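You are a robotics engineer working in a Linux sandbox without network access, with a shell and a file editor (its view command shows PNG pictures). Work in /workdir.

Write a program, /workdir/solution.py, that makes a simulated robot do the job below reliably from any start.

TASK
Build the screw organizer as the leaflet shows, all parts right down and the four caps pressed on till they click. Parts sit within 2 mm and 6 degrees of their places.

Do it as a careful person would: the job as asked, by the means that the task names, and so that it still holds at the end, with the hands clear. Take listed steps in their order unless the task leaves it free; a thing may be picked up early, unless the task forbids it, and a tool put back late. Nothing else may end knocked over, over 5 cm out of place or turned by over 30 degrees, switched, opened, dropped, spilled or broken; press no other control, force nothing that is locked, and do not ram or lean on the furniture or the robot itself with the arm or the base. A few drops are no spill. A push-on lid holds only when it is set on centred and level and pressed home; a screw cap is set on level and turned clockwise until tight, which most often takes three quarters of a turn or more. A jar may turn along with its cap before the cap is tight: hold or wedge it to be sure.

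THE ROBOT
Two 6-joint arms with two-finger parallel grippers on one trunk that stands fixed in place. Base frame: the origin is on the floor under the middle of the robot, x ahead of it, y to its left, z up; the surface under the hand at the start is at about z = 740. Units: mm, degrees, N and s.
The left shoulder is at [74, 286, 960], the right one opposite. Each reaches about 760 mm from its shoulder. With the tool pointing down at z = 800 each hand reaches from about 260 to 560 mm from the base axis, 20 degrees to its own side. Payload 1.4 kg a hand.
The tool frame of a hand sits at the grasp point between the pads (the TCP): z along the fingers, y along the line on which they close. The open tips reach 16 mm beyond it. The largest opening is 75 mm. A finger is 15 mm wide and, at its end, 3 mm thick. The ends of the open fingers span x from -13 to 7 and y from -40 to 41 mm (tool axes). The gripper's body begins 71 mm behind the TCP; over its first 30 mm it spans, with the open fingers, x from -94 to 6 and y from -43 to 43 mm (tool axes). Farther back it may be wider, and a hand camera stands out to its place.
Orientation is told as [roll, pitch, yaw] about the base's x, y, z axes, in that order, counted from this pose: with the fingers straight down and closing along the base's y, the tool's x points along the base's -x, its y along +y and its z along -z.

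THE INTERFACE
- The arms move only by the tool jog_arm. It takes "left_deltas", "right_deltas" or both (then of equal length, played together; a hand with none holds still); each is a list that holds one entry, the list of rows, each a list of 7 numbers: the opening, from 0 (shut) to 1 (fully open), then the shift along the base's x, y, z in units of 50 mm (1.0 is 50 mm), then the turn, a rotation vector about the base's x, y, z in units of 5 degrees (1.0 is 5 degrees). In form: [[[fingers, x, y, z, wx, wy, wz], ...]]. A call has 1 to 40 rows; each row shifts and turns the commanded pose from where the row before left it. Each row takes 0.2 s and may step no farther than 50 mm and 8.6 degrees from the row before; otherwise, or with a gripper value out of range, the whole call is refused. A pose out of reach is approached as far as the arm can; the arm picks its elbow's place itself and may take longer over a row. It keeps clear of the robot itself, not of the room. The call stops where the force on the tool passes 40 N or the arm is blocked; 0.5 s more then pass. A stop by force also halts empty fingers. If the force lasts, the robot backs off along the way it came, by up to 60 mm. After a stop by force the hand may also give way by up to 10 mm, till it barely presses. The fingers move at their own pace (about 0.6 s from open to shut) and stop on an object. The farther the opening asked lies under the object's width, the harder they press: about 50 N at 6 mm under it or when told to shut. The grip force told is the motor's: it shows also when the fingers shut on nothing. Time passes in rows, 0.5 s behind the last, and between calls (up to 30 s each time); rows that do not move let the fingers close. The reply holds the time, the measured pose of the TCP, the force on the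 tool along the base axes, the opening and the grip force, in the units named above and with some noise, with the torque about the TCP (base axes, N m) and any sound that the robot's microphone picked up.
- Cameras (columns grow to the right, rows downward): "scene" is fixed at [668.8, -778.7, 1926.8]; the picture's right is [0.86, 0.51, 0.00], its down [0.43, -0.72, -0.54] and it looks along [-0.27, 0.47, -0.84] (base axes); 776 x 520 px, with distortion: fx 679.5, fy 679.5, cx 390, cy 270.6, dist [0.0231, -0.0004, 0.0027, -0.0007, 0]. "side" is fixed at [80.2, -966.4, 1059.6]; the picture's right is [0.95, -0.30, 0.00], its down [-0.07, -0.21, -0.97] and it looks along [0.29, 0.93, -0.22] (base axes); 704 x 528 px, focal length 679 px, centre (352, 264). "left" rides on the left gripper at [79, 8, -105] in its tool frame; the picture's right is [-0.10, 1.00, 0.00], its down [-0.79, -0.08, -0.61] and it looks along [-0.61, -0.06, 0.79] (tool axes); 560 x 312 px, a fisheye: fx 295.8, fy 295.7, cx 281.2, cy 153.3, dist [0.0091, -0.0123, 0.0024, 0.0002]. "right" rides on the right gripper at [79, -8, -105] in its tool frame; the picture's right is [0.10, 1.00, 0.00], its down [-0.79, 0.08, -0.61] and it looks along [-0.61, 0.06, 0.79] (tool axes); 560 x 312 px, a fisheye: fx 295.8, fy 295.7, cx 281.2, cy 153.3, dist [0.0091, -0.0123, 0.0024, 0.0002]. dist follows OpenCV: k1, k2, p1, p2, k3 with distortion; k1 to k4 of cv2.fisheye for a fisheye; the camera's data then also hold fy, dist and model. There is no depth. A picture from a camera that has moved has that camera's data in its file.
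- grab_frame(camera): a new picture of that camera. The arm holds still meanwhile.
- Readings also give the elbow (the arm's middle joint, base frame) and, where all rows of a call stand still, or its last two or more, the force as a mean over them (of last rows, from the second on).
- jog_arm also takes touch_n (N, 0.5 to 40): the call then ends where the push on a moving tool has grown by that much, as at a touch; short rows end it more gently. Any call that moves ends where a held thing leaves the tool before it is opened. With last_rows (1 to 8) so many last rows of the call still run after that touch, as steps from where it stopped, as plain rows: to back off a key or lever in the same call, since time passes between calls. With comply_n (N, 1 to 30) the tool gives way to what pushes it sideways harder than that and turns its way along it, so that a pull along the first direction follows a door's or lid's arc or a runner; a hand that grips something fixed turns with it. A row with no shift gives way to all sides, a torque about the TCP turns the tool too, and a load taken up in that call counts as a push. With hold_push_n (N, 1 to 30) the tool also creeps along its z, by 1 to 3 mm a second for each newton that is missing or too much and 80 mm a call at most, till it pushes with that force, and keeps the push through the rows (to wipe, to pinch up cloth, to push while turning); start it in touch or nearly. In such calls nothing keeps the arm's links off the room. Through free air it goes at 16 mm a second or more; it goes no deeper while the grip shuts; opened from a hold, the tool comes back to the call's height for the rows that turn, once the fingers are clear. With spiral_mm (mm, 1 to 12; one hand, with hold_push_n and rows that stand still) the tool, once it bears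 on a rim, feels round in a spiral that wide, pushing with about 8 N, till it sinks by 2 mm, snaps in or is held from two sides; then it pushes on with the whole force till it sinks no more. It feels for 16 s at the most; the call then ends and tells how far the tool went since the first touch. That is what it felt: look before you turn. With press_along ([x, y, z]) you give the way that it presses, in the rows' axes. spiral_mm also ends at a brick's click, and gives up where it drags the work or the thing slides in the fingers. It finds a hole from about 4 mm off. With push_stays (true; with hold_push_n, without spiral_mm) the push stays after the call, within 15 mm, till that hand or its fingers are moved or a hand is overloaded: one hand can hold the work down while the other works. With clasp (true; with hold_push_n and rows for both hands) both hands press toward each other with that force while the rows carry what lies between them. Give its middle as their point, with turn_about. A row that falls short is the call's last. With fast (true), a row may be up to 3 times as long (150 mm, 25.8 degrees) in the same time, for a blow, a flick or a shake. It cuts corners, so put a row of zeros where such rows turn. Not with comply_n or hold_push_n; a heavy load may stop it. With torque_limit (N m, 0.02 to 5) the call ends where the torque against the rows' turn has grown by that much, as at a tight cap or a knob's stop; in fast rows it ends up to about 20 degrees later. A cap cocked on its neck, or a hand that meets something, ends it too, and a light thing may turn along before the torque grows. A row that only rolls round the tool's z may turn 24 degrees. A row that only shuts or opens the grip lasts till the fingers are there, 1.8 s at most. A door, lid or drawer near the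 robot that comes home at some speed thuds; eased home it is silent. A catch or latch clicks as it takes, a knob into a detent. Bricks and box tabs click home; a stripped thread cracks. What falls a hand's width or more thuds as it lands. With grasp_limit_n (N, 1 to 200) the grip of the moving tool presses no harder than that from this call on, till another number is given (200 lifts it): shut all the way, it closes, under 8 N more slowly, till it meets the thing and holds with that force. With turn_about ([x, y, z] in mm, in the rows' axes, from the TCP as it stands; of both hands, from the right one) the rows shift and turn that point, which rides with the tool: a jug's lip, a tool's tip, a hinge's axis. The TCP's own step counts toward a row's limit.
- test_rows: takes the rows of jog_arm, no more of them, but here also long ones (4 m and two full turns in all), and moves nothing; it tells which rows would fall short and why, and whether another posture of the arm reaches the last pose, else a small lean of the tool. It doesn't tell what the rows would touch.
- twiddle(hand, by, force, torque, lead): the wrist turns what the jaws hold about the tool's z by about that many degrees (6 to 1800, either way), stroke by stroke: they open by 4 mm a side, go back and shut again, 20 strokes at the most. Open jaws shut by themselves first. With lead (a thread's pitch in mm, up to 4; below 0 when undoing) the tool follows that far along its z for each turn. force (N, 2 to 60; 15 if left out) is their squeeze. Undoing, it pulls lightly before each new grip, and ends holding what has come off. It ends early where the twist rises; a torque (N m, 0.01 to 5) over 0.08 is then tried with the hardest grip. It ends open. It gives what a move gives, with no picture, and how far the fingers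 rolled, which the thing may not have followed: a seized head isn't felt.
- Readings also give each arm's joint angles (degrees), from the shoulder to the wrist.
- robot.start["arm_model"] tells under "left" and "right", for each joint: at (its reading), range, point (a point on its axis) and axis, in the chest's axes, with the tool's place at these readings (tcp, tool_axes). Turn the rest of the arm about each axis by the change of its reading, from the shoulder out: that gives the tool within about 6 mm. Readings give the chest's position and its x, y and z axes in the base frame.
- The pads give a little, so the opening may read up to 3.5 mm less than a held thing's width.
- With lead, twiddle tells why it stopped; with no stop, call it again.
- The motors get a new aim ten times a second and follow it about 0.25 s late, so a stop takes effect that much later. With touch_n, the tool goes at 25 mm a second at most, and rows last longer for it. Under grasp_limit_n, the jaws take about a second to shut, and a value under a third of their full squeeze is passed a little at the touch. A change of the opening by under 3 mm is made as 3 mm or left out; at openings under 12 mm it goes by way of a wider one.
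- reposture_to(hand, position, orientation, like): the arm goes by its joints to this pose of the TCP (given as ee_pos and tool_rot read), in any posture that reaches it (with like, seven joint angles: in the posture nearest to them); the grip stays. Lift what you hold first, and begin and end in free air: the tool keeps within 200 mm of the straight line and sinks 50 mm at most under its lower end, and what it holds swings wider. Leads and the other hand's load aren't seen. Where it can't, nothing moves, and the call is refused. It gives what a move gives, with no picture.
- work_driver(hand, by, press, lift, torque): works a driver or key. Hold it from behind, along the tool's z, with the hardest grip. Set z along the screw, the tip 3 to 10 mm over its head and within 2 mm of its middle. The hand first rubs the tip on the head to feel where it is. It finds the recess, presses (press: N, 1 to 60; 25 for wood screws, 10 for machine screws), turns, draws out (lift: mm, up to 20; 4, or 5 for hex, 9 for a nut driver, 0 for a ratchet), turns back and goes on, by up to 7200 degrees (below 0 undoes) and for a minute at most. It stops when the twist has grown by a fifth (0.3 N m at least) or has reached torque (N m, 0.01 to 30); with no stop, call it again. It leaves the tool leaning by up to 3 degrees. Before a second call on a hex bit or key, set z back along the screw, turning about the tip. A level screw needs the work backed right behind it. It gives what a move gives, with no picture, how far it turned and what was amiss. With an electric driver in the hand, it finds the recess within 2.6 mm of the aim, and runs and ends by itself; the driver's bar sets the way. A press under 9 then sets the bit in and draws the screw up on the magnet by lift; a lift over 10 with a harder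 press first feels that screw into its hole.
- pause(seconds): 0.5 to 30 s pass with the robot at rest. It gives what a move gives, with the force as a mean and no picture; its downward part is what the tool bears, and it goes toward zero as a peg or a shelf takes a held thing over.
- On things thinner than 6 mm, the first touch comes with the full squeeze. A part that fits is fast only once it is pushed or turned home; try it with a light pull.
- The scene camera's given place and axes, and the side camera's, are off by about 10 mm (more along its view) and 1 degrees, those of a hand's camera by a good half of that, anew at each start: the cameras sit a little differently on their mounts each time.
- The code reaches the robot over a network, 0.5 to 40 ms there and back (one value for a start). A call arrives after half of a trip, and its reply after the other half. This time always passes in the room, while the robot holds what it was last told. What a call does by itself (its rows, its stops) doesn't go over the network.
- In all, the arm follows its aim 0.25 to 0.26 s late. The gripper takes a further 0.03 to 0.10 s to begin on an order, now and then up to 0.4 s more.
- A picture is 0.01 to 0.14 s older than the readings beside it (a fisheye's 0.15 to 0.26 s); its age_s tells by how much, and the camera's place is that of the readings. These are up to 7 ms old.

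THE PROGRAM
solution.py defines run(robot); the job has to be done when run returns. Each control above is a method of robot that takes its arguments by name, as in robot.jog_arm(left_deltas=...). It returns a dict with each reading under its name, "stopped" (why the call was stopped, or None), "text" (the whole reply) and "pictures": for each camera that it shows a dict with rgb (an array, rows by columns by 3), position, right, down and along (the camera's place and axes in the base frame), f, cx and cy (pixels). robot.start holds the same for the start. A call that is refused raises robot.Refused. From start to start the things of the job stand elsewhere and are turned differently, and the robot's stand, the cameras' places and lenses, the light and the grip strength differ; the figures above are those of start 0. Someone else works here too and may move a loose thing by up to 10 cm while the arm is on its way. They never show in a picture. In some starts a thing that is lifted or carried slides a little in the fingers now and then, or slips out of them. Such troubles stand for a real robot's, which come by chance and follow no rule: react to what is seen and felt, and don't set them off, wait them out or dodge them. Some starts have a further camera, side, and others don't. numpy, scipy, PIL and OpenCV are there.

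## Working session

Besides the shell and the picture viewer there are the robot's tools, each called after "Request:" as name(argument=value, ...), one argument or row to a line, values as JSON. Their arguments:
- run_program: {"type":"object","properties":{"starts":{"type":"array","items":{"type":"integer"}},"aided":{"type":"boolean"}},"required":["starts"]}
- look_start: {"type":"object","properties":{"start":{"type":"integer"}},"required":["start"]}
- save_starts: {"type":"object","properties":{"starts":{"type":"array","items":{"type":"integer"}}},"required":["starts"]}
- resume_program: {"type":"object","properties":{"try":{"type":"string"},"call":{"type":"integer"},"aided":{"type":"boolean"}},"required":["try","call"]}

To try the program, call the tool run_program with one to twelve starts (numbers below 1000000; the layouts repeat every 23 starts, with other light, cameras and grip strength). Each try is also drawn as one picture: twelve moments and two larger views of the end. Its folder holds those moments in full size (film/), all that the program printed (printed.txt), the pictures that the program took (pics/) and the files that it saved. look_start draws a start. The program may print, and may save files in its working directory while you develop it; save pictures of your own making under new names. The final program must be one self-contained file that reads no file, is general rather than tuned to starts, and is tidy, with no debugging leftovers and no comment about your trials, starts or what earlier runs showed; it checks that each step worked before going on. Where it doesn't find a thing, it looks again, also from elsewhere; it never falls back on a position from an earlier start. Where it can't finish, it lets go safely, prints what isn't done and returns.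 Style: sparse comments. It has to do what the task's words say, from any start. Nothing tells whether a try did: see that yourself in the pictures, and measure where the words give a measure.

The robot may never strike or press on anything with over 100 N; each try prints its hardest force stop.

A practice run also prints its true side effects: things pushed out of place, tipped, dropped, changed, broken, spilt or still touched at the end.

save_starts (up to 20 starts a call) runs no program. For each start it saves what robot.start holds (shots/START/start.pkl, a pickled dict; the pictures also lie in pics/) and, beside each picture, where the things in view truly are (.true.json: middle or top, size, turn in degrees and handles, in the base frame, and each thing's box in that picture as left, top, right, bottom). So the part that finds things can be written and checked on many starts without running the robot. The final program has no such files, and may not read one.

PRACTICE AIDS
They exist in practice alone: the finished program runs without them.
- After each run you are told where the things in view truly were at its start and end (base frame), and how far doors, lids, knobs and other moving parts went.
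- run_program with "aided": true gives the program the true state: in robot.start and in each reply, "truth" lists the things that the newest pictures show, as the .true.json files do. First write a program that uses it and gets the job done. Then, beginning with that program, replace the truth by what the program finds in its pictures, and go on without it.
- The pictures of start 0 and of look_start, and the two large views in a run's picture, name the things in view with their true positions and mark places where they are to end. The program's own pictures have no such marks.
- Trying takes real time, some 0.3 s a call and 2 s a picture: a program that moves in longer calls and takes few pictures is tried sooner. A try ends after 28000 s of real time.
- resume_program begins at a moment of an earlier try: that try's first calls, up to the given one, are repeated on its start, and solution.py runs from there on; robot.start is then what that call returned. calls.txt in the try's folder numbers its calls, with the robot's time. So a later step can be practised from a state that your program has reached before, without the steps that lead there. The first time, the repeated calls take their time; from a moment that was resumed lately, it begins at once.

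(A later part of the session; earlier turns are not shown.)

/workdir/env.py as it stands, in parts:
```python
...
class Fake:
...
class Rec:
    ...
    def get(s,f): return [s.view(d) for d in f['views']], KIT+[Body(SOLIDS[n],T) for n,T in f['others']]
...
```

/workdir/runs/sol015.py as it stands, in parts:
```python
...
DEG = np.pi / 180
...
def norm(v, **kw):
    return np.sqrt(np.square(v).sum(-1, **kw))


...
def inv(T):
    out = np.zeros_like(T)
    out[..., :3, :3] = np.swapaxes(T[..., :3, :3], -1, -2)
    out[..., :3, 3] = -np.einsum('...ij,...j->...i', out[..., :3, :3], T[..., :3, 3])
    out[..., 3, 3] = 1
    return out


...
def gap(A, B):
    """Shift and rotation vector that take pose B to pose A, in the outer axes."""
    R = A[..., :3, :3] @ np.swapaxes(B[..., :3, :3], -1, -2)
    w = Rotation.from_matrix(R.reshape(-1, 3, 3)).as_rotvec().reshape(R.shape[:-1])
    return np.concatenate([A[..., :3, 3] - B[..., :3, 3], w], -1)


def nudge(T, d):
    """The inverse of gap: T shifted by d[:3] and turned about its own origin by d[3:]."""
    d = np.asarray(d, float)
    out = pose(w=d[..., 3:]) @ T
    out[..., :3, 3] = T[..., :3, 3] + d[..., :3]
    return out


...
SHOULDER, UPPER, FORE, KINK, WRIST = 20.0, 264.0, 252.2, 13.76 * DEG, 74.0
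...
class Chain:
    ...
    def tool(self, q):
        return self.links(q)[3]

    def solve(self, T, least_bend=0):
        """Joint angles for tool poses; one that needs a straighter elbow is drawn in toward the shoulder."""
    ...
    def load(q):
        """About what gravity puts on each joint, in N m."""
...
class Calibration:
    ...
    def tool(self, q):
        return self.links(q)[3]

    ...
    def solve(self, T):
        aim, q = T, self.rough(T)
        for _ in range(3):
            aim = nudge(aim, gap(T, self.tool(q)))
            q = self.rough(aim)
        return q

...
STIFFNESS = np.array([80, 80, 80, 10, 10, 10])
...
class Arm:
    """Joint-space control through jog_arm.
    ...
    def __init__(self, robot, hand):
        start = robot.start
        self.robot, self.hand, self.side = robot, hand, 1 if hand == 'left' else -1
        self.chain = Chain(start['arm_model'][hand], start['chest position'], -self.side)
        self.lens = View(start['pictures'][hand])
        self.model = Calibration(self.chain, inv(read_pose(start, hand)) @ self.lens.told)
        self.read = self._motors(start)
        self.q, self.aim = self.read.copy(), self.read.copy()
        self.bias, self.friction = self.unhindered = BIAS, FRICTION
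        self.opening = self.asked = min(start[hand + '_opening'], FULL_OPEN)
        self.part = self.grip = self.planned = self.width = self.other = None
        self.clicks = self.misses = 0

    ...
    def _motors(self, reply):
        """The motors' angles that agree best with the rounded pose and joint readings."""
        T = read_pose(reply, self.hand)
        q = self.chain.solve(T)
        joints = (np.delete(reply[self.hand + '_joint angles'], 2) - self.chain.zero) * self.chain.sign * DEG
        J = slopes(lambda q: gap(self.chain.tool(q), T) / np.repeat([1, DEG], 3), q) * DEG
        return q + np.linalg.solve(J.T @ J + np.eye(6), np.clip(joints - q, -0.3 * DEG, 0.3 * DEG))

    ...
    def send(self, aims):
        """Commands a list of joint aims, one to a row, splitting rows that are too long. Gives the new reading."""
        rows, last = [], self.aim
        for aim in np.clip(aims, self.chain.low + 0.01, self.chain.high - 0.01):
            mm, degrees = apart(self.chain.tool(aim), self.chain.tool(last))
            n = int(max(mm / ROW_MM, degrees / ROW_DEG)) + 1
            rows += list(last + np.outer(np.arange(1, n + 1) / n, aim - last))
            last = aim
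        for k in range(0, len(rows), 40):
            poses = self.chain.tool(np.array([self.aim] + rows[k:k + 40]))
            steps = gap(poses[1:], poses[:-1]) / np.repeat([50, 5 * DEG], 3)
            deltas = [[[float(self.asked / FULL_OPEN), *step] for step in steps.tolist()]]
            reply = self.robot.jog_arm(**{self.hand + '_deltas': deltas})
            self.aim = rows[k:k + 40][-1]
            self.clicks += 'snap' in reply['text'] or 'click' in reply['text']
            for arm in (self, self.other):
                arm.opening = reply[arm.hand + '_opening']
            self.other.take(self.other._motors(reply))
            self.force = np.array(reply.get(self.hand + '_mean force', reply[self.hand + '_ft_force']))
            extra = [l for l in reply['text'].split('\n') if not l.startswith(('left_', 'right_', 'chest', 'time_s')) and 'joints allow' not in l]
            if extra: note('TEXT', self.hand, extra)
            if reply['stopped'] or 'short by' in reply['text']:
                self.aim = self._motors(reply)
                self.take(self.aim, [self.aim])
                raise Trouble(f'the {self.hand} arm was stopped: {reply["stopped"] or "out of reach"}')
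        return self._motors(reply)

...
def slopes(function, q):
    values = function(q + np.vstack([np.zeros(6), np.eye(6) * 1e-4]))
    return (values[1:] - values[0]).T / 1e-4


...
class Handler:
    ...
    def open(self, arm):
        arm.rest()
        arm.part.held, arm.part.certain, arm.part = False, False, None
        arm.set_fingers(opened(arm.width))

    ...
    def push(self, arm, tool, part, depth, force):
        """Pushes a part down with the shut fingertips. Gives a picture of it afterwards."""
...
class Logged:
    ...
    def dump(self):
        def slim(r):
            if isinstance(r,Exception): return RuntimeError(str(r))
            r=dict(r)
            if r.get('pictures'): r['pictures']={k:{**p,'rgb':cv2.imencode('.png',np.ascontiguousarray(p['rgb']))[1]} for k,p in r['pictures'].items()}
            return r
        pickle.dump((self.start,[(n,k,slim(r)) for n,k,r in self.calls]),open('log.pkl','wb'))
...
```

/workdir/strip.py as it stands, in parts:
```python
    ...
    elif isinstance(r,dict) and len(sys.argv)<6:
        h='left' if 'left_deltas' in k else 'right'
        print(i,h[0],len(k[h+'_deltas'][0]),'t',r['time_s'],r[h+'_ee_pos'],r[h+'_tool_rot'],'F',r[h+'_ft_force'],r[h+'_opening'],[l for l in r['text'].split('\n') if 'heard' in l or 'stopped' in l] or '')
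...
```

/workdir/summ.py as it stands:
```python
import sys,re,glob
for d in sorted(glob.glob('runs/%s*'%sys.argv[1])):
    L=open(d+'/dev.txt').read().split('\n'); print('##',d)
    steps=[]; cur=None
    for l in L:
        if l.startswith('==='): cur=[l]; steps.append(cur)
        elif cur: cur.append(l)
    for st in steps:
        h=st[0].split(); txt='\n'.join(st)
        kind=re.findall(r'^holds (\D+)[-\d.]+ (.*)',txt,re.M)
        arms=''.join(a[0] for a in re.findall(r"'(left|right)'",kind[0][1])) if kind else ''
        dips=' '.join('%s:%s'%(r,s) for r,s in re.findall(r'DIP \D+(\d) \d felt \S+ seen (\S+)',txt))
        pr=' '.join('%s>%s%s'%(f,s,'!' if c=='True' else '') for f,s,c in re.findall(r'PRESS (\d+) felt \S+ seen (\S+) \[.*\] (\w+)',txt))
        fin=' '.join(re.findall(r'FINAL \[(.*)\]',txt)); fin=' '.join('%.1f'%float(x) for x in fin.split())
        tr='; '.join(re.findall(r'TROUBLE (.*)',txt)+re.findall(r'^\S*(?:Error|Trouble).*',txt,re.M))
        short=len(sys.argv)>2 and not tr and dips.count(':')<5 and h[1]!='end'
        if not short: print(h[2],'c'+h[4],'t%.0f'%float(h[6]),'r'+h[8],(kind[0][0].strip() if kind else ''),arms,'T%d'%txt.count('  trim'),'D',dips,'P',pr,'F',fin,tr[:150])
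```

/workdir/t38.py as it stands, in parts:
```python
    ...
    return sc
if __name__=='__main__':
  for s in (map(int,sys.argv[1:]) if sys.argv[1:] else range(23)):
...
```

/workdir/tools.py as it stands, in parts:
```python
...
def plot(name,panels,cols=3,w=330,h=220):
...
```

```bash
cd /workdir; python summ.py 015 short | cut -c1-230
```

```text
## runs/015_start70
5 c303 t389 r1130 long divider r T0 D  P  F  the right hand has met something
5 c314 t416 r1185 long divider r T0 D  P  F  the right hand has met something
5 c325 t448 r1237 long divider r T88 D 0:0.4 0:0.3 0:-0.2 0:-0.2 0:-1.6 0:-1.4 P  F  the left arm was stopped: out of reach; the right arm was stopped: out of reach; the right arm was stopped: out of reach; the right arm was stopp
5 c494 t616 r1715   T0 D  P  F  
## runs/015_start71
5 c320 t426 r1305 long divider r T4 D  P  F  the long divider has slid in the hand
7 c446 t571 r1728 cross divider r T4 D  P  F  the right arm was stopped: stopped in row 6 (right hand): the held thing left the tool; the commanded pose is now the measured one
9 c637 t810 r2404 long wall l T2 D  P  F  the left arm was stopped: stopped in row 6 (left hand): the held thing left the tool; the commanded pose is now the measured one
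16 c1139 t1451 r4107   T0 D  P  F  
## runs/015_start72
0 c19 t26 r103 corner post l T4 D  P  F  the left hand has met something
3 c245 t333 r977 corner post l T38 D 0:1.5 0:1.7 0:0.9 0:2.0 0:3.7 P 4>0.1 F 0.1 -0.2 0.0 -0.1 -0.0 -0.5 
9 c755 t888 r2740 long wall l T4 D  P  F  the long wall has slid in the hand
13 c1001 t1178 r3607 cap l T25 D 0:3.9 P  F  the left arm was stopped: stopped in row 5 (left hand): the arm was blocked (hand on something outside); the commanded pose is now the measured one
13 c1105 t1330 r3940   T4 D  P  F  the left hand has met something
15 c1269 t1583 r4504   T0 D  P  F  
## runs/015_start73
0 c19 t26 r135 corner post lr T7 D  P  F  the left hand has met something
6 c427 t563 r1594 cross divider r T74 D 0:5.3 1:1.4 1:1.5 1:1.8 1:2.3 P 4>14.1 9>13.8 F  the cross divider has slid in the hand
6 c575 t730 r2262 cross divider - r T0 D  P  F  the right arm was held up
6 c579 t734 r2274 cross divider - r T20 D  P  F  the right arm was stopped: out of reach
6 c616 t782 r2396 cross divider - r T0 D  P  F  the right arm was held up
6 c620 t785 r2404 cross divider - r T48 D 0:14.1 P  F  the cross divider has slid in the hand
6 c703 t885 r2678 cross divider rl T43 D 0:4.0 1:4.4 P  F  the cross divider is not seen in the hand
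6 c798 t998 r2954 cross divider l T31 D 0:2.0 0:5.7 1:6.1 P 4>9.6 9>9.4 F  the left arm was stopped: stopped in row 5 (left hand): the arm was blocked; the commanded pose is now the measured one
6 c872 t1065 r3141 cross divider l T17 D 0:3.1 P  F  the cross divider has slid in the hand
6 c914 t1103 r3238 cross divider l T39 D 0:6.3 1:2.7 P 4>9.4 9>9.8 F  the cross divider has slid in the hand
6 c997 t1186 r3446 cross divider l T25 D 0:1.7 0:6.6 1:6.9 P 4>10.5 9>10.2 F  the cross divider has slid in the hand
6 c1073 t1269 r3647   T0 D  P  F  
## runs/015_start74
3 c198 t262 r787 corner post l T70 D 0:0.9 0:2.0 0:1.6 0:1.9 0:1.3 0:4.8 P 4>-0.2 F 0.1 0.0 -0.1 -0.4 -0.1 -0.4 
8 c619 t725 r2298 long wall l T4 D  P  F  the left arm was held up
8 c637 t765 r2386 long wall l T89 D 0:4.9 1:-4.7 1:-4.7 1:3.3 P 4>25.2 9>24.6 F  the long wall has slid in the hand
8 c802 t932 r3066 long wall - l T0 D  P  F  the long wall has slid in the hand
8 c809 t941 r3090 long wall - l T127 D 0:0.4 0:-0.2 0:0.9 0:0.9 0:0.5 0:0.1 0:8.4 1:8.9 P  F -0.2 0.5 -0.2 0.1 -0.2 -0.0 
11 c1248 t1422 r4501   T0 D  P  F  
## runs/015_start75
2 c258 t556 r1253 corner post lr T0 D  P  F  no way to a place where the hands can meet
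## runs/015_start77
11 c839 t948 r3016 short wall l T1 D  P  F  the short wall has slid in the hand
13 c967 t1109 r3489 cap r T4 D 0:0.7 0:7.3 P  F  the right arm was stopped: out of reach
13 c1003 t1161 r3621 cap - r T0 D  P  F  the right arm was held up
13 c1008 t1166 r3645 cap - r T0 D  P  F  the right arm was held up
13 c1013 t1170 r3669 cap - r T0 D  P  F  the right arm was held up
13 c1018 t1175 r3692 cap - r T0 D  P  F  the right arm was held up
13 c1023 t1180 r3715 cap - r T0 D  P  F  the right arm was held up
13 c1028 t1186 r3740 cap - r T0 D  P  F  the right arm was held up
13 c1033 t1191 r3763 cap - r T0 D  P  F  the right arm was held up
13 c1038 t1196 r3787 cap - r T0 D  P  F  the right arm was stopped: out of reach
13 c1043 t1200 r3806 cap - r T0 D  P  F  the right arm was held up
13 c1054 t1212 r3861   T0 D  P  F  
## runs/015_start78
9 c772 t876 r2685 long wall l T64 D 0:2.0 0:5.4 1:-0.5 1:-0.4 1:7.3 P 4>-0.4 F -0.4 -0.0 -0.2 0.1 -0.9 -0.0 
16 c1296 t1484 r4412   T0 D  P  F  
## runs/015_start79
1 c63 t104 r317 corner post r T49 D 0:1.3 0:2.0 0:1.2 0:1.7 0:1.8 0:5.3 P 4>-0.0 F 0.2 0.1 -0.0 -0.0 -0.1 -0.1 
2 c174 t217 r612 corner post r T7 D  P  F  the right hand has met something
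3 c258 t325 r887 corner post r T4 D  P  F  the right hand has met something
3 c272 t360 r941 corner post r T8 D  P  F  the right hand has met something
3 c294 t404 r1004 corner post r T0 D  P  F  the right hand has met something
4 c377 t510 r1289 long divider r T4 D  P  F  the right hand has met something
5 c447 t601 r1495 long divider r T6 D  P  F  the right hand has met something
8 c606 t786 r2045   T0 D  P  F  no grasp takes the long wall to its place
9 c702 t898 r2402   T0 D  P  F  no grasp takes the long wall to its place
9 c704 t898 r2411   T0 D  P  F  no grasp takes the long wall to its place
9 c706 t898 r2421   T0 D  P  F  no grasp takes the long wall to its place
9 c708 t898 r2431   T0 D  P  F  no grasp takes the long wall to its place
9 c710 t898 r2441   T0 D  P  F  no grasp takes the long wall to its place
9 c712 t898 r2450   T0 D  P  F  no grasp takes the long wall to its place
9 c714 t898 r2459   T0 D  P  F  no grasp takes the long wall to its place
9 c716 t898 r2468   T0 D  P  F  no grasp takes the long wall to its place
9 c718 t898 r2476   T0 D  P  F  no grasp takes the long wall to its place
9 c720 t898 r2485   T0 D  P  F  no grasp takes the long wall to its place
9 c723 t937 r2501   T0 D  P  F  
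## runs/015_start80
2 c108 t180 r537 corner post l T67 D 0:0.4 0:1.3 0:1.6 0:1.8 0:6.6 P 4>0.3 F 0.0 -0.0 -0.0 -0.1 0.2 -0.6 
9 c601 t749 r2417 long wall l T87 D 0:3.7 1:1.5 1:1.8 1:1.6 1:1.3 1:2.2 1:1.7 1:0.7 1:0.9 1:0.9 1:1.2 1:1.8 1:1.7 P  F  the long wall does not go in
12 c1176 t1344 r4503   T0 D  P  F  
## runs/015_start82
4 c258 t344 r998 long divider r T2 D  P  F  the long divider has slid in the hand
6 c360 t486 r1396 cross divider r T18 D 0:3.4 1:3.3 P  F  the cross divider is not seen in the hand
7 c475 t606 r1787 cross divider r T147 D 0:3.2 1:-2.0 1:0.3 1:-2.4 1:-2.0 1:-2.5 1:-1.8 1:-2.6 1:-2.3 1:2.3 P 4>0.0 F 0.0 -0.1 -0.1 0.3 0.1 -0.2 
8 c744 t873 r2963 long wall l T1 D  P  F  the right arm was stopped: out of reach
8 c760 t914 r3036 long wall - l T2 D 0:7.4 P  F  the right arm was held up
9 c866 t1030 r3413 long wall l T38 D 0:3.2 1:3.1 P 4>52.4 9>52.7 15>52.7 F  the long wall is not in its place
10 c1182 t1440 r4500   T0 D  P  F  
## runs/015_start86
1 c99 t188 r508   T0 D  P  F  no grasp takes the corner post to its place
3 c235 t409 r1091   T0 D  P  F  no grasp takes the corner post to its place
3 c241 t419 r1117   T0 D  P  F  no grasp takes the corner post to its place
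3 c243 t419 r1130   T0 D  P  F  no grasp takes the corner post to its place
3 c245 t419 r1139   T0 D  P  F  no grasp takes the corner post to its place
3 c247 t419 r1149   T0 D  P  F  no grasp takes the corner post to its place
3 c249 t419 r1158   T0 D  P  F  no grasp takes the corner post to its place
3 c251 t419 r1166   T0 D  P  F  no grasp takes the corner post to its place
3 c253 t419 r1175   T0 D  P  F  no grasp takes the corner post to its place
3 c255 t419 r1184   T0 D  P  F  no grasp takes the corner post to its place
3 c257 t419 r1193   T0 D  P  F  no grasp takes the corner post to its place
3 c260 t443 r1208   T0 D  P  F  
```

```bash
cd /workdir; cat > seg.py <<'E'
import sys,re
d,a,b=sys.argv[1],int(sys.argv[2]),int(sys.argv[3]); drop=sys.argv[4].split(',') if len(sys.argv)>4 else ['trim','cam ','lineup']
on=False
for l in open('runs/%s/dev.txt'%d):
    if l.startswith('==='): on=a<=int(l.split()[4])<=b
    if on and not any(k and l.strip().startswith(k) for k in drop): print(re.sub(r' +',' ',l.rstrip()).replace('[ ','[').replace(' ]',']')[:220])
E
python seg.py 015_start70 303 400 | head -120; tail -5 runs/015_start75/dev.txt; cat runs/015_start75/printed.txt | tail -5; tail -3 runs/015_start75/calls.txt
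```

```text
=== step 5 call 303 t 388.9 real 1130 cpu 61
kit [0.06 -0.05 -0. 0. 0. 0.01] q 0.78 n 974
costs long divider [[2.5]] [[0, 0]]
holds long divider 2.4 [('right', [0.0, 0.0, 20.0], [0.38, 0.0, -0.92])]
 travel right [-0.04 0.09 -0.96 0.48 -0.07 -0.02] [0.05 -0.23 -0.2 -0.01 -0.04 -0.02]
 sight [-0.22 -1.05 -0.25 0.04 0.7 0.06] q 0.63 n 152
 line right [12.06 0.1 -4.96]
TROUBLE the right hand has met something
 line right [4.2 -0.01 14.25]
kit [0.09 -0.08 -0. 0. -0. 0.01] q 0.76 n 951
 travel left [0.08 0.48 0.06 0.1 -0.2 -0.22] [0.06 -0.34 -0.26 -0.07 0.04 -0.06]
inspect long divider [87.2 -310.51 36.34] q 0.72 n 146 lead 24
 travel left [0.06 0.17 -0.5 0.15 0.02 0.25] [0.04 -0.39 -0.11 -0.12 0.04 -0.14]
 travel right [-0.04 -0.1 0.18 0.38 0.22 -0.04] [0.06 -0.2 -0.26 -0.13 -0.11 -0.01]
inspect long divider [87.18 -309.95 36.58] q 0.76 n 434 lead 120
=== step 5 call 314 t 416.4 real 1185 cpu 64
kit [0.02 -0.08 0. 0. -0. 0.02] q 0.79 n 1085
costs long divider [[2.6]] [[0, 0]]
holds long divider 2.6 [('right', [12.0, 0.0, 20.0], [0.38, 0.0, -0.92])]
 travel right [0.08 1.02 0.67 0.1 -0.16 -0.01] [0.04 -0.39 -0.45 -0.16 -0.05 -0.01]
 sight [-5.56 -5.71 -0.31 0.34 0.99 0.44] q 0.59 n 167
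 line right [4.03 0.71 8.29]
TROUBLE the right hand has met something
kit [0.03 -0.12 -0. 0. -0. 0.02] q 0.76 n 1021
 travel right [0.09 -0.19 -0.13 -0.24 -0.09 0.02] [0.01 -0.33 -0.41 -0.09 -0.03 -0.01]
 travel left [-0.25 0.33 -0.85 0.63 0.07 -0.15] [0.12 -0.49 0.08 -0.31 0.02 -0.09]
inspect long divider [87.45 -313.45 35.12] q 0.65 n 168 lead 10
 travel left [0.06 -0.2 0.18 -0.37 -0.19 -0.09] [0.1 -0.43 0.03 -0.19 0.08 -0.06]
 travel right [-0.24 -0.32 -0.26 0.26 -0.05 -0.01] [0.09 -0.23 -0.32 -0.17 -0.01 -0.01]
inspect long divider [87.32 -310.2 36.47] q 0.70 n 435 lead 83
=== step 5 call 325 t 448.1 real 1237 cpu 67
kit [0.02 -0.09 0. 0. -0. 0.02] q 0.80 n 1024
costs long divider [[2.8]] [[0, 0]]
holds long divider 2.8 [('right', [12.0, 0.0, 20.0], [0.38, 0.0, -0.92])]
 travel right [0.03 -0.76 1.35 -1.06 0.05 0.1] [0.08 -0.04 -0.51 0.02 -0.03 -0.04]
 sight [-0.47 0.38 -0.05 0.29 0.25 0.02] q 0.65 n 160
 line right [-2.47 -0.65 -7.46]
 sight [0.25 -0.51 -0.13 0.36 -1.12 -0.14] q 0.63 n 169
 line right [-0.52 0.52 -3.27]
 closed 5.2 6.0 [-0.56 0. -1.48 0. -0.16 0.]
 line right [1.8 0.59 -0.23]
 regrip [-1.18 -0.43 -0.68 0.02 0.29 -0.52] q 0.72 n 121 grip [-1.74 -0.43 -2.16 0.02 0.13 -0.52]
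holds long divider -4.3 [('right', [11.0, -0.0, 17.0], [0.38, 0.0, -0.92])]
 travel right [0.48 1.01 -0.64 0.27 0.14 0.34] [-0.08 -0.23 -0.32 -0.06 -0.07 -0.15]
 watcher [0.48 0.52 0.54 0.58] 40 own 0.97
 travel left [-0.04 -0.59 0.25 -0.53 -0.21 -0.3] [0.11 -0.24 -0.05 -0.02 0.14 0.03]
 regrip [-0.7 0.43 1.97 -0.2 0.16 0.22] q 0.67 n 211 grip [-2.43 0. -0.19 -0.18 0.29 -0.3]
 bundle [0.69] [-2.58 0.09 -0.08 -0.5 0.24 -0.17]
 line right [-1.58 -0.46 -4.93]
 bundle [0.77] [-2.34 -0.24 -1.04 0.15 -0.01 -0.53]
 bundle [0.58] [-2.42 -0.06 -0.58 0.45 0.05 -0.64]
 bundle [0.8] [-2.62 -0.06 -0.79 0.25 0.08 -0.47]
 line right [0.66 0.08 -1.08]
 bundle [0.72] [-2.54 0.01 -0.82 0.37 0.03 -0.59]
 bundle [0.74] [-2.62 0.03 -0.62 0.2 -0.05 -0.47]
 bundle [0.62] [-2.62 -0.01 -0.77 0.58 0.14 -0.67]
 DIP long divider 0 0 felt 1.0 seen 0.4 [-1.45 2.11 -0.43] [0. 0.]
 bundle [0.63] [-2.61 0.02 -0.99 0.46 0.02 -0.64]
 DIP long divider 0 0 felt 0.7 seen 0.3 [-1.39 2.18 -0.26] [0. 0.]
 line right [-0.13 0.14 -3.02]
 bundle [0.76] [-2.61 -0.01 -0.93 0.26 -0.02 -0.52]
 bundle [0.61] [-2.52 -0.02 -0.75 0.55 0.08 -0.62]
 bundle [0.73] [-2.66 0.04 -0.78 0.12 -0.05 -0.42]
 bundle [0.63] [-2.46 -0.03 -0.81 0.73 0.16 -0.74]
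 bundle [0.64] [-2.45 -0.07 -0.43 0.62 0.37 -0.63]
 bundle [0.63] [-2.41 -0.12 -0.62 0.61 0.4 -0.63]
 DIP long divider 0 1 felt 0.2 seen -0.2 [-1.21 1.62 0.16] [0.07 0.01]
 bundle [0.62] [-2.56 -0.03 -0.77 0.52 0.17 -0.64]
 DIP long divider 0 1 felt 0.0 seen -0.2 [-0.96 1.74 0.22] [0.07 0.01]
 bundle [0.62] [-2.55 -0.05 -0.74 0.7 0.13 -0.71]
 bundle [0.74] [-2.67 -0.02 -0.75 0.2 -0.01 -0.44]
 bundle [0.61] [-2.52 -0.05 -0.82 0.56 0.09 -0.64]
 bundle [0.73] [-2.64 0.02 -0.86 0.06 0.01 -0.41]
 bundle [0.81] [-2.55 -0.05 -0.88 0.29 0.11 -0.53]
 bundle [0.6] [-2.6 0.01 -0.78 0.44 0.1 -0.61]
 DIP long divider 0 2 felt -1.6 seen -1.6 [1.5 -2.19 1.57] [0.07 0.01]
 bundle [0.61] [-2.57 -0.05 -0.89 0.51 0.12 -0.61]
 DIP long divider 0 2 felt -1.2 seen -1.4 [1.32 -2.3 1.43] [0.07 0.01]
 watcher [0.47 0.54 0.55 0.59] 40 own 0.98
TEXT left ['left hand out of reach, approached as far as the arm can: row 32 (row 32: the arm would meet the other arm; short by 3.0 mm and 0.0 degrees)']
TROUBLE the left arm was stopped: out of reach
TEXT right ['right hand out of reach, approached as far as the arm can: row 1 (row 1: the arm would meet the other arm; short by 22.0 mm and 1.0 degrees)']
TROUBLE the right arm was stopped: out of reach
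TEXT right ['right hand out of reach, approached as far as the arm can: row 1 (row 1: the arm would meet the other arm; short by 29.0 mm and 1.0 degrees)']
TROUBLE the right arm was stopped: out of reach
TEXT right ['right hand out of reach, approached as far as the arm can: row 1 (row 1: the arm would meet the other arm; short by 4.0 mm and 1.0 degrees)']
TROUBLE the right arm was stopped: out of reach
TEXT right ['right hand out of reach, approached as far as the arm can: row 1 (row 1: the arm would meet the other arm; short by 4.0 mm and 1.0 degrees)']
TROUBLE the right arm was stopped: out of reach
TEXT right ['right hand out of reach, approached as far as the arm can: row 1 (row 1: the arm would meet the other arm; short by 4.0 mm and 1.0 degrees)']
TROUBLE the right arm was stopped: out of reach
TEXT right ['right hand out of reach, approached as far as the arm can: row 1 (row 1: the arm would meet the other arm; short by 5.0 mm and 1.0 degrees)']
TROUBLE the right arm was stopped: out of reach
TEXT right ['right hand out of reach, approached as far as the arm can: row 1 (row 1: the arm would meet the other arm; short by 5.0 mm and 1.0 degrees)']
TROUBLE the right arm was stopped: out of reach
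TEXT right ['right hand out of reach, approached as far as the arm can: row 1 (row 1: the arm would meet the other arm; short by 4.0 mm and 1.0 degrees)']
TEXT right ['right hand out of reach, approached as far as the arm can: row 1 (row 1: the arm would meet the other arm; short by 4.0 mm and 1.0 degrees)']
TEXT right ['right hand out of reach, approached as far as the arm can: row 1 (row 1: the arm would meet the other arm; short by 4.0 mm and 1.0 degrees)']
TEXT right ['right hand out of reach, approached as far as the arm can: row 1 (row 1: the arm would meet the other arm; short by 5.0 mm and 1.0 degrees)']
 LOCATE home [ 0.46  0.19 -0.29  0.01 -0.07  0.2 ] q 0.84 n 205 s 175 free [ 0.5   0.26 -0.38  0.05 -0.17  0.17] q 0.84 n 204 s 175
 FINAL [ 0.46  0.19 -0.29  0.01 -0.07  0.2 ]
=== step 3 call 344 t 672.0 real 1632 cpu 173
kit [ 0.05 -0.12  0.   -0.   -0.    0.02] q 0.81 n 651
costs corner post [[8.6]] [[0, 0]]
Trying again: no way to a place where the hands can meet
343 672.0 s grab_frame
344 672.0 s grab_frame
345 672.2 s grab_frame
```

```bash
cd /workdir; dmesg 2>/dev/null | tail -3; cat rp.py t52.py; python seg.py 015_start70 325 400 cam,bundle | sed -n 10,75p
```

```text
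"""Replay helper: G, rob = prepare('014_start59'); hook things; go()."""
import os,sys,pickle; os.environ['OMP_NUM_THREADS']='1'; os.environ['OPENBLAS_NUM_THREADS']='1'
import numpy as np, cv2
np.set_printoptions(precision=2,suppress=True,linewidth=190)
class Done(BaseException): pass
class Replay:
    Refused=RuntimeError
    def __init__(s,folder,last):
        s.start,s.calls=pickle.load(open(folder+'/log.pkl','rb')); s.n=0; s.last=min(last,len(s.calls))
    def __getattr__(s,name):
        def call(**kw):
            if s.n>=s.last: raise Done
            n,k,r=s.calls[s.n]; s.n+=1
            assert n==name,(n,name,s.n)
            if isinstance(r,Exception): raise r
            r=dict(r)
            if r.get('pictures'): r['pictures']={k:{**p,'rgb':cv2.imdecode(p['rgb'],1)} for k,p in r['pictures'].items()}
            return r
        return call
def prepare(name,last=10**9):
    folder='/workdir/runs/'+name; src=open('/workdir/runs/sol%s.py'%name[:3]).read()
    d='/tmp/rp%d_%s'%(os.getpid(),name); os.makedirs(d,exist_ok=True); os.chdir(d)
    G={'__name__':'sol'}; exec(compile(src,'sol','exec'),G); rob=Replay(folder,last)
    G['Logged'].dump=lambda s:None; G['save_state']=lambda *a:None
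    def go():
        try: G['run'](rob)
        except Done: pass
    return G,rob,go
from rp import *
G,rob,go=prepare(sys.argv[1],int(sys.argv[3])); a=int(sys.argv[2]); DEG=G['DEG']
f0=G['Arm'].follow
def follow(self,path,free=True,**k):
    b=self.bias.copy(); f0(self,path,free,**k)
    e=G['gap'](self.tool,self.model.tool(np.asarray(path)[-1]))/np.repeat([1,DEG],3)
    if rob.n>a: print(rob.n-1,self.hand[0],free,'qerr',(self.q-path[-1])/DEG,'err',e[:3],'bias',b/DEG,'goal',self.model.tool(path[-1])[:3,3])
G['Arm'].follow=follow
go()
 line right [-0.52 0.52 -3.27]
 trim [-0.52 0.52 -3.27 -0.04 0.07 0.13] [-0. -0. -0.69 0.58 0.13 0.12]
 trim [4.37 0.41 6.41 -0.08 -0.91 0.12] [-0. -0. 1.34 -0.34 0.1 -0.]
 trim [-0.73 0.14 -1.14 -0.15 0.16 0.1] [-0. -0. -0. -0.17 -0. -0.]
 trim [1.17 0.15 -0.98 -0.15 -0.28 0.09] [-0. -0. -0. 0.25 -0. 0.07]
 closed 5.2 6.0 [-0.56 0. -1.48 0. -0.16 0.]
 line right [1.8 0.59 -0.23]
 regrip [-1.18 -0.43 -0.68 0.02 0.29 -0.52] q 0.72 n 121 grip [-1.74 -0.43 -2.16 0.02 0.13 -0.52]
holds long divider -4.3 [('right', [11.0, -0.0, 17.0], [0.38, 0.0, -0.92])]
 travel right [0.48 1.01 -0.64 0.27 0.14 0.34] [-0.08 -0.23 -0.32 -0.06 -0.07 -0.15]
 watcher [0.48 0.52 0.54 0.58] 40 own 0.97
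 travel left [-0.04 -0.59 0.25 -0.53 -0.21 -0.3] [0.11 -0.24 -0.05 -0.02 0.14 0.03]
 regrip [-0.7 0.43 1.97 -0.2 0.16 0.22] q 0.67 n 211 grip [-2.43 0. -0.19 -0.18 0.29 -0.3]
 lineup [6.78 19.92 8.15 21.18 2.69 1.15 -0.62 1.09 0.27]
 line right [-1.58 -0.46 -4.93]
 trim [0.7 1.66 1.08 1.2 -2.24 -2.65 -0.17 0.28 0.01] [-0. -0.55 -0. -0. 0.18 -0.]
 lineup [-4.3 -6.16 -4.74 -6.21 0.97 1.44 0.19 -0.77 -0.06]
 trim [-4.3 -6.16 -4.74 -6.21 0.97 1.44 0.19 -0.77 -0.06] [-0. 0.31 -0. -0. -0.81 0.39]
 trim [3.88 2.54 2.21 3.79 -1.28 0.48 0.7 0.07 -0.09] [-0. -0. -0. -0. 0.52 -0.07]
 trim [-1.79 -3.3 -2.33 -4.52 -0.79 -0.22 0.23 -0.41 -0.16] [-0. -0. -0. 0.11 -0.46 0.05]
 trim [1.87 -0.36 0.66 -0.51 -1.12 0.17 0.51 -0.16 -0.16] [-0. -0. -0. 0.11 0.1 -0.]
 trim [1.82 -0.18 0.63 -0.38 -1.15 0.12 0.51 -0.15 -0.16] [-0. -0. -0. 0.1 0.11 -0.]
 trim [-1.23 4.94 -1.94 3.95 -1.08 -0.33 0.3 0.11 -0.16] [-0. -0. -0. -0.36 0.11 -0.11]
 lineup [0.02 -1.93 -0.74 -2.8 -1.54 -0.74 0.32 -0.39 -0.16]
 trim [0.02 -1.93 -0.74 -2.8 -1.54 -0.74 0.32 -0.39 -0.16] [-0. -0. -0. 0.13 -0.19 -0.]
 trim [-1.19 0.41 -1.71 -0.78 -2.04 -1.5 0.22 -0.25 -0.16] [-0. -0.34 -0. -0. -0.14 -0.09]
 trim [-2.69 4.48 -3.09 3.28 -2.2 -1.79 0.17 -0.08 -0.14] [-0. -0.38 -0. -0.42 -0. -0.]
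 trim [0.32 0.03 -0.56 -0.06 -2.25 -1.34 0.37 -0.31 -0.11] [-0. -0.34 -0. -0. -0. -0.]
 trim [-0.6 1.59 -2.4 3.28 1.75 3.59 0.74 -0.78 -0.09] [-0. 0.67 -0. -0.23 -0. -0.]
 trim [2.15 -2.7 0.92 -1.7 -2.51 -1.24 0.51 -0.49 -0.07] [-0. -0.37 -0. 0.23 -0. 0.11]
 lineup [-0.36 3.91 -2.2 4.19 1.21 3.15 0.77 -0.54 -0.2]
 line right [0.66 0.08 -1.08]
 trim [1.05 -2.07 0.79 -2.2 -0.7 -0.41 0.11 0.08 -0.04] [-0. -0. -0. 0.2 -0. -0.]
 trim [0.8 -1.87 0.6 -1.89 -0.74 -0.52 0.09 0.09 -0.03] [-0. -0. -0. 0.17 -0. -0.]
 trim [-0.1 -0.29 -0.12 -0.54 -1.11 -1.08 0.01 0.19 -0.02] [-0. -0. -0. -0. -0. 0.03]
 trim [0.24 -0.7 0.3 -1.04 -2.6 -2.67 -0.03 0.24 -0.02] [-0. -0.57 -0. -0. -0. 0.17]
 trim [-1.27 4.7 -1.59 1.82 -0.55 -0.21 0.14 0.14 -0.27] [-0. -0. -0. -0.24 -0. -0.32]
 trim [0.97 -1.5 0.34 -0.82 -0.65 0.04 0.27 -0.15 -0.02] [-0. -0. -0. 0.12 -0. -0.]
 lineup [-1.5 2.34 -1.69 3.92 -0.45 -0.25 0.08 -0.08 0.1]
 trim [-1.5 2.34 -1.69 3.92 -0.45 -0.25 0.08 -0.08 0.1] [-0. -0. -0. -0.35 0.09 0.22]
 trim [2.49 -2.3 1.69 -1.64 -0.63 0.21 0.34 -0.33 -0.05] [-0. -0. -0. 0.27 0.09 -0.]
 trim [-0.09 -1. -0.42 -1.56 -0.82 -0.47 0.14 -0.29 -0.09] [-0. -0. -0. -0. -0.13 -0.]
 trim [1.51 0.02 0.87 0.41 -0.97 -0.29 0.27 -0.19 -0.05] [-0. -0. -0. -0. 0.12 -0.]
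 trim [0.4 1.41 -0.07 1.43 -0.94 -0.45 0.2 -0.12 -0.06] [-0. -0. -0. -0. 0.11 -0.12]
 trim [-0.11 -1.22 -0.49 1.4 -0.97 -0.57 0.16 -0.22 0.16] [-0. -0. -0. -0. -0. 0.19]
 DIP long divider 0 0 felt 1.0 seen 0.4 [-1.45 2.11 -0.43] [0. 0.]
 DIP long divider 0 0 felt 0.7 seen 0.3 [-1.39 2.18 -0.26] [0. 0.]
 lineup [-2.9 5.07 -2.72 5.38 -1.98 -2.16 -0.07 0.06 0.05]
 line right [-0.13 0.14 -3.02]
 trim [1.32 -1.7 1.56 -1.5 -1.37 -1.62 -0.1 0.1 0.05] [-0. -0.33 -0. 0.19 -0. -0.]
 trim [1.5 -2. 1.48 -1.4 -0.4 -0.39 0.01 -0.04 0.05] [-0. -0. -0. 0.2 -0. -0.]
 trim [-0.81 1.66 -0.49 1.71 -0.3 -0.64 -0.14 0.15 0.04] [-0. -0. -0. -0.16 -0. -0.]
 trim [1.58 -2.17 1.56 -1.59 -0.59 -0.58 0.01 -0.03 0.04] [-0. -0. -0. 0.22 -0. -0.]
 trim [-0.95 1.85 -0.47 1.64 -1.82 -2.33 -0.2 0.24 0.04] [-0. -0.43 -0. -0.16 -0. -0.]
 trim [-0.48 1.08 -0.97 2.41 0.29 0.79 0.2 -0.27 0.05] [-0. -0. -0. -0.16 -0. -0.]
 lineup [-0.89 2. -1.33 2.95 -0.22 0.25 0.19 -0.1 0.02]
 trim [-0.89 2. -1.33 2.95 -0.22 0.25 0.19 -0.1 0.02] [-0. -0. -0. -0.22 0.07 -0.]
 trim [-1.12 2.39 -1.51 3.26 -0.41 0.01 0.17 -0.07 0.02] [-0. -0. -0. -0.26 0.07 -0.]
 trim [-2.36 1.68 -2.52 1.78 -0.31 -0.14 0.07 -0.14 -0.01] [-0. -0. -0. -0.26 -0.12 -0.]
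 trim [-0.39 1.23 -0.9 2.27 -0.46 0.09 0.22 -0.13 0.02] [-0. -0. -0. -0.14 0.07 -0.]
 trim [-0.37 0.72 -0.86 1.64 -0.77 -0.26 0.21 -0.14 0.01] [-0. -0. -0. -0.11 -0. -0.]
 trim [2.15 -3.29 1.29 -1.77 -0.92 -0.01 0.36 -0.34 0.01] [-0. -0. -0. 0.25 -0. 0.11]
 lineup [-0.11 -1.65 -0.49 -1.16 -0.93 -0.53 0.16 -0.44 -0.01]
 trim [-0.11 -1.65 -0.49 -1.16 -0.93 -0.53 0.16 -0.44 -0.01] [-0. -0. -0. -0. -0.1 0.17]
 trim [0.1 -0.15 -0.32 -1.03 -0.96 -0.52 0.18 -0.37 -0.12] [-0. -0. -0. -0. -0.07 -0.]
 trim [0.13 0.02 -0.3 -1. -0.97 -0.52 0.18 -0.36 -0.14] [-0. -0. -0. -0. -0. -0.02]
```

```bash
cd /workdir; cat > ds.py <<'E'
from env import *
def extract(folder):
    start,calls=pickle.load(open(folder+'/log.pkl','rb')); arms={h:Arm(Fake(start),h) for h in ('left','right')}; out=[]; t=0
    cmd={h:a.chain.tool(a.read) for h,a in arms.items()}; read={h:a.read for h,a in arms.items()}
    for n,(name,kw,r) in enumerate(calls):
        if name!='jog_arm' or isinstance(r,Exception): continue
        h='left' if 'left_deltas' in kw else 'right'; a=arms[h]; rows=np.array(kw[h+'_deltas'][0]); Ts=[cmd[h]]
        for row in rows: Ts.append(nudge(Ts[-1],row[1:]*np.repeat([50,5*DEG],3)))
        new={k:b._motors(r) for k,b in arms.items()}; o='left' if h=='right' else 'right'
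        bad=bool(r['stopped'] or 'short by' in r['text'])
        out.append(dict(n=n,hand=h,aims=a.chain.solve(np.array(Ts)),before=read[h],after=new[h],other=new[o]-read[o],oq=new[o],t=r['time_s'],bad=bad,grip=rows[-1,0],opening=r[h+'_opening'],
                        text=[l for l in r['text'].split('\n') if not l.startswith(('left_','right_','chest','time_s'))],force=r.get(h+'_mean force',r[h+'_ft_force'])))
        read=new; cmd[h]=a.chain.tool(new[h]) if bad else Ts[-1]
    return out
if __name__=='__main__':
    D={}
    for f in sorted(glob.glob('runs/%s_*'%sys.argv[1])):
        if os.path.exists(f+'/log.pkl'): D[f[5:]]=extract(f)
    pickle.dump(D,open('ds%s.pkl'%sys.argv[1],'wb'))
E
time python ds.py 015; cat > t60.py <<'E'
from env import *
D=pickle.load(open('ds015.pkl','rb')); ch=Arm(Fake(load(0)),'left').chain
rows=[]
for name,L in D.items():
    for c in L:
        A=c['aims']
        if len(A)==4 and not c['bad'] and abs(A[1]-A[2]).max()<1e-6 and abs(A[2]-A[3]).max()>.1*DEG:
            act=abs(A[2]-A[3])>0.1*DEG; d=(c['after']-c['before'])
            J=slopes(lambda q:ch.tool(q)[...,:3,3],c['before'])
            rows.append(((c['before'][2]-KINK)/DEG,norm(J@(d*~act)),*(abs(d*~act)/DEG>.06),*(~act),int(name[9:])))
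R=np.array(rows); print(len(R))
for lo,hi in ((0,25),(25,35),(35,45),(45,55),(55,70),(70,90),(90,160)):
    m=(R[:,0]>=lo)&(R[:,0]<hi); print(lo,hi,m.sum(),'stray mm mean %.2f p90 %.2f'%(R[m,1].mean(),np.percentile(R[m,1],90)),'share of idle joints that moved',R[m,2:8].sum(0)/R[m,8:14].sum(0))
for s in np.unique(R[:,-1]):
    m=R[:,-1]==s; print(s,m.sum(),'bend',np.percentile(R[m,0],[10,50,90]),'stray %.2f'%R[m,1].mean(),R[m,2:8].sum(0)/R[m,8:14].sum(0))
E
python t60.py
```

```text
3919
0 25 57 stray mm mean 9.03 p90 23.88 share of idle joints that moved [0.21 0.59 0.9  0.88 0.05 0.1 ]
25 35 325 stray mm mean 2.51 p90 7.51 share of idle joints that moved [0.22 0.32 0.71 0.51 0.09 0.1 ]
35 45 778 stray mm mean 0.79 p90 1.84 share of idle joints that moved [0.16 0.07 0.35 0.19 0.05 0.05]
45 55 774 stray mm mean 0.45 p90 0.81 share of idle joints that moved [0.15 0.03 0.18 0.1  0.06 0.09]
55 70 975 stray mm mean 0.32 p90 0.63 share of idle joints that moved [0.12 0.03 0.07 0.09 0.06 0.08]
70 90 641 stray mm mean 0.29 p90 0.55 share of idle joints that moved [0.12 0.02 0.03 0.05 0.05 0.08]
90 160 369 stray mm mean 0.34 p90 0.68 share of idle joints that moved [0.24 0.04 0.03 0.04 0.03 0.05]
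70.0 182 bend [36.34 40.23 80.3 ] stray 0.68 [0.15 0.01 0.21 0.09 0.04 0.06]
71.0 361 bend [43.64 54.62 85.97] stray 0.43 [0.14 0.03 0.12 0.06 0.03 0.05]
72.0 432 bend [30.89 57.37 93.72] stray 0.70 [0.15 0.04 0.18 0.21 0.07 0.08]
73.0 385 bend [ 28.44  68.75 115.23] stray 2.11 [0.25 0.23 0.38 0.18 0.09 0.1 ]
74.0 532 bend [29.55 41.04 74.83] stray 1.29 [0.17 0.13 0.38 0.22 0.04 0.08]
77.0 366 bend [43.13 55.41 86.62] stray 0.33 [0.14 0.03 0.14 0.07 0.05 0.05]
78.0 519 bend [46.16 60.77 84.13] stray 0.31 [0.12 0.04 0.13 0.15 0.03 0.05]
79.0 205 bend [26.68 70.15 83.18] stray 0.60 [0.09 0.05 0.12 0.16 0.09 0.07]
80.0 440 bend [42.9  59.43 66.98] stray 0.55 [0.16 0.01 0.14 0.03 0.06 0.09]
82.0 448 bend [41.73 52.82 79.57] stray 0.41 [0.15 0.02 0.16 0.11 0.06 0.09]
86.0 49 bend [75.36 98.91 99.06] stray 0.25 [0.1  0.   0.04 0.   0.08 0.12]
real	0m6.628s
user	0m5.778s
sys	0m0.684s
```

```bash
cd /workdir; python - <<'E'
import pickle
s,c=pickle.load(open('runs/015_start78/log.pkl','rb'))
for i in (100,101): print(c[i][0],c[i][2]['text'][:900])
E
sed -i "s/force=r.get(h+'_mean force',r\[h+'_ft_force'\])/force=r.get(h+'_mean force',r[h+'_ft_force']),wrench=np.r_[r[h+'_ft_force'],r[h+'_ft_torque']]/" ds.py; python ds.py 015; cat > t61.py <<'E'
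from env import *
D=pickle.load(open('ds015.pkl','rb')); ch={h:Arm(Fake(load(0)),h).chain for h in ('left','right')}
R=[]
for name,L in D.items():
    if name[-2:] not in ('78','71','80'): continue
    for c in L:
        if c['bad']: continue
        q=c['after']; C=ch[c['hand']]; T=C.tool(q); J=slopes(lambda q:gap(C.tool(q),T),q)*np.r_[[.001]*3,1,1,1][:,None]
        R.append(np.r_[(c['aims'][-1]-q)/DEG,J.T@c['wrench'],q/DEG])
R=np.array(R)
plot('a',[('J%d  torque vs aim-read'%(k+1),[(R[:,k].clip(-2.5,2.5),R[:,6+k].clip(-5,5) if k<3 else R[:,6+k].clip(-.7,.7),0)]) for k in range(6)],3,420,340)
E
python t61.py
```

```text
jog_arm time_s: 172.2
left_ee_pos: [462.7, 135.1, 822.5]
left_tool_rot: [-2.3, -1.1, -85.1]
left_ft_force: [-3.4, 0.9, -0.9]
left_ft_torque: [-0.01, -0.04, -0.02]
left_opening: 23.8
left_gripper_force: 57.2
left_joint angles: [26.4, 49.2, 0.0, 70.5, 61.7, 87.9, -58.7]
left_elbow: [257.0, 201.8, 1133.0]
right_ee_pos: [465.5, -19.0, 888.7]
right_tool_rot: [8.9, 59.0, -67.3]
right_ft_force: [-3.1, 0.9, -0.4]
right_ft_torque: [-0.01, -0.03, -0.03]
right_opening: 0.0
right_gripper_force: 43.0
right_joint angles: [15.1, 52.2, 0.0, 78.0, 45.1, 30.7, 90.1]
right_elbow: [280.9, -240.1, 1122.1]
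left joints allow a turn about the tool's z of: [50.0, -180.0]
chest position: [0.0, -0.1, 960.2]
chest axes: [[1.0, 0.0, 0.0], [0.0, 1.0, 0.0], [0.0, 0.0, 1.0]]
jog_arm time_s: 173.3
left_ee_pos: [462.7, 135.2, 822.7]
left_tool_rot: [-2.2, -1.0, -85.2]
left_ft_force: [-3.3, 2.0, -1.6]
left_ft_torque: [-0.03, -0.03, -0.04]
left_opening: 23.8
left_gripper_force: 56.9
left_joint angles: [26.5, 49.2, 0.0, 70.4, 61.7, 88.0, -58.7]
left_elbow: [257.0, 201.8, 1133.0]
right_ee_pos: [465.6, -19.0, 888.8]
right_tool_rot: [8.9, 59.0, -67.3]
right_ft_force: [-1.3, 1.0, -0.4]
right_ft_torque: [-0.06, -0.05, -0.02]
right_opening: 0.0
right_gripper_force: 43.4
right_joint angles: [15.1, 52.2, 0.0, 78.0, 45.1, 30.7, 90.1]
right_elbow: [280.9, -240.1, 1122.1]
left joints allow a turn about the tool's z of: [50.0, -180.0]
chest position: [0.0, -0.1, 960.2]
chest axes: [[1.0, 0.0, 0.0], [0.0, 1.0, 0.0], [0.0, 0.0, 1.0]]
```

View /workdir/v/a.png

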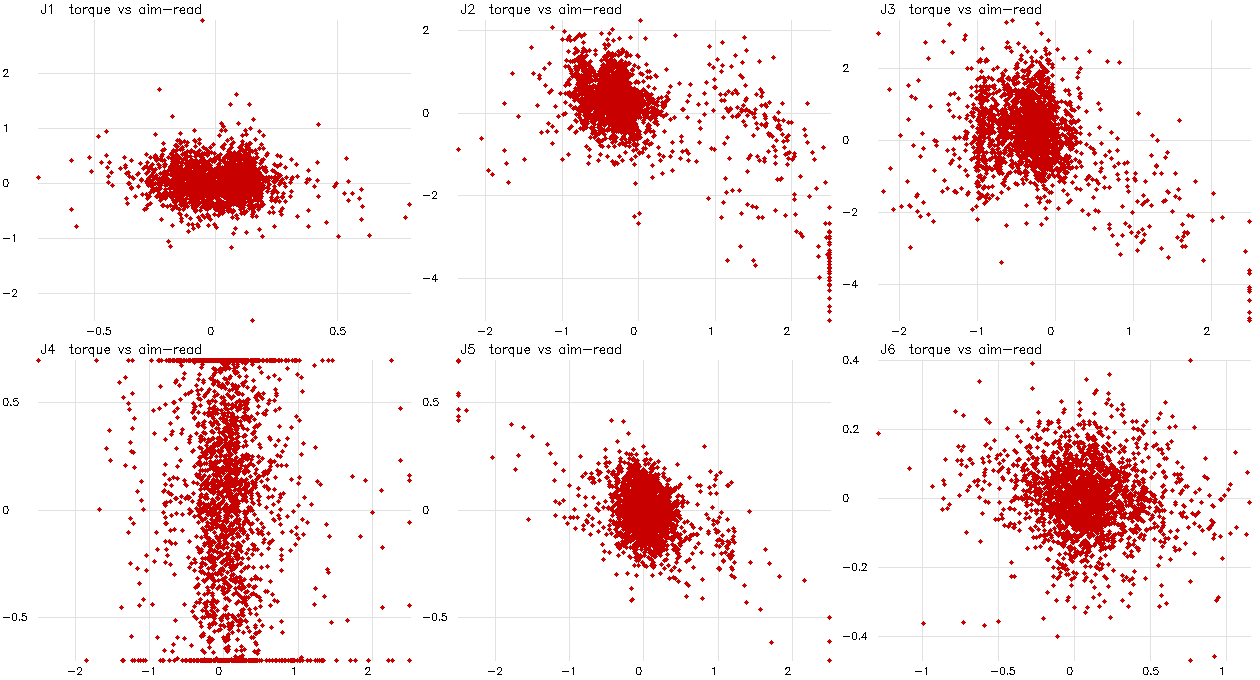

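```bash
cd /workdir; cat > t62.py <<'E'
from env import *
D=pickle.load(open('ds015.pkl','rb')); ch={h:Arm(Fake(load(0)),h).chain for h in ('left','right')}
R=[];S=[]
for name,L in D.items():
    prev={}
    for c in L:
        q=c['after']; C=ch[c['hand']]; T=C.tool(q); J=slopes(lambda q:gap(C.tool(q),T),q)*np.r_[[.001]*3,1,1,1][:,None]
        e=c['aims'][-1]-q; tau=STIFFNESS*e
        F=-np.linalg.pinv(J[:3].T)@tau; W=-np.linalg.solve(J.T,tau)
        # Cartesian offset of the aim that explains the force reading
        K=-np.linalg.pinv(J[:3].T)@np.diag(STIFFNESS)@np.linalg.inv(J)[:,:3]/1000
        c['noise']=np.linalg.solve(K,c['wrench'][:3]-F); c['dq']=np.linalg.inv(J)[:,:3]@c['noise']/1000
        if not c['bad']: R.append(np.r_[c['wrench'],F,W,abs(e).max()/DEG,c['noise'],(q[2]-KINK)/DEG])
        A=c['aims']; p=prev.get(c['hand'])
        if p and not p['bad'] and len(A)==4 and not c['bad'] and abs(A[1]-A[2]).max()<1e-6 and abs(A[2]-A[3]).max()>.1*DEG:
            d=(c['after']-c['before'])/DEG; push=(A[1]-c['before'])/DEG
            S.append((push[2],d[2],p['dq'][2]/DEG,c['dq'][2]/DEG,c['t']-p['t'],(q[2]-KINK)/DEG,e[2]/DEG))
        prev[c['hand']]=c
R=np.array(R); S=np.array(S); m=(R[:,15]>1.5)&(R[:,15]<8)&(R[:,19]>50)
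P=[('F%d vs pinv'%k,[(R[m,6+k],R[m,k],0)]) for k in range(3)]+[('F%d vs exact'%k,[(R[m,9+k].clip(-30,30),R[m,k],0)]) for k in range(3)]
m=(S[:,5]>28)&(S[:,5]<50)&(abs(S[:,1])<2)
P+=[('J3 move vs push',[(S[m,0].clip(-3,3),S[m,1],0)]),('vs push+noise before',[((S[m,0]+S[m,2]).clip(-3,3),S[m,1],0)]),('vs push+noise after',[((S[m,0]+S[m,3]).clip(-3,3),S[m,1],0)])]
plot('a',P,3,420,300); print(R[:,16:19].std(0),np.corrcoef(S[m,2],S[m,3])[0,1],np.median(S[:,4]))
E
python t62.py
```

```text
[1.98 2.6  9.07] 0.6518804413713185 1.1000000000001364
```

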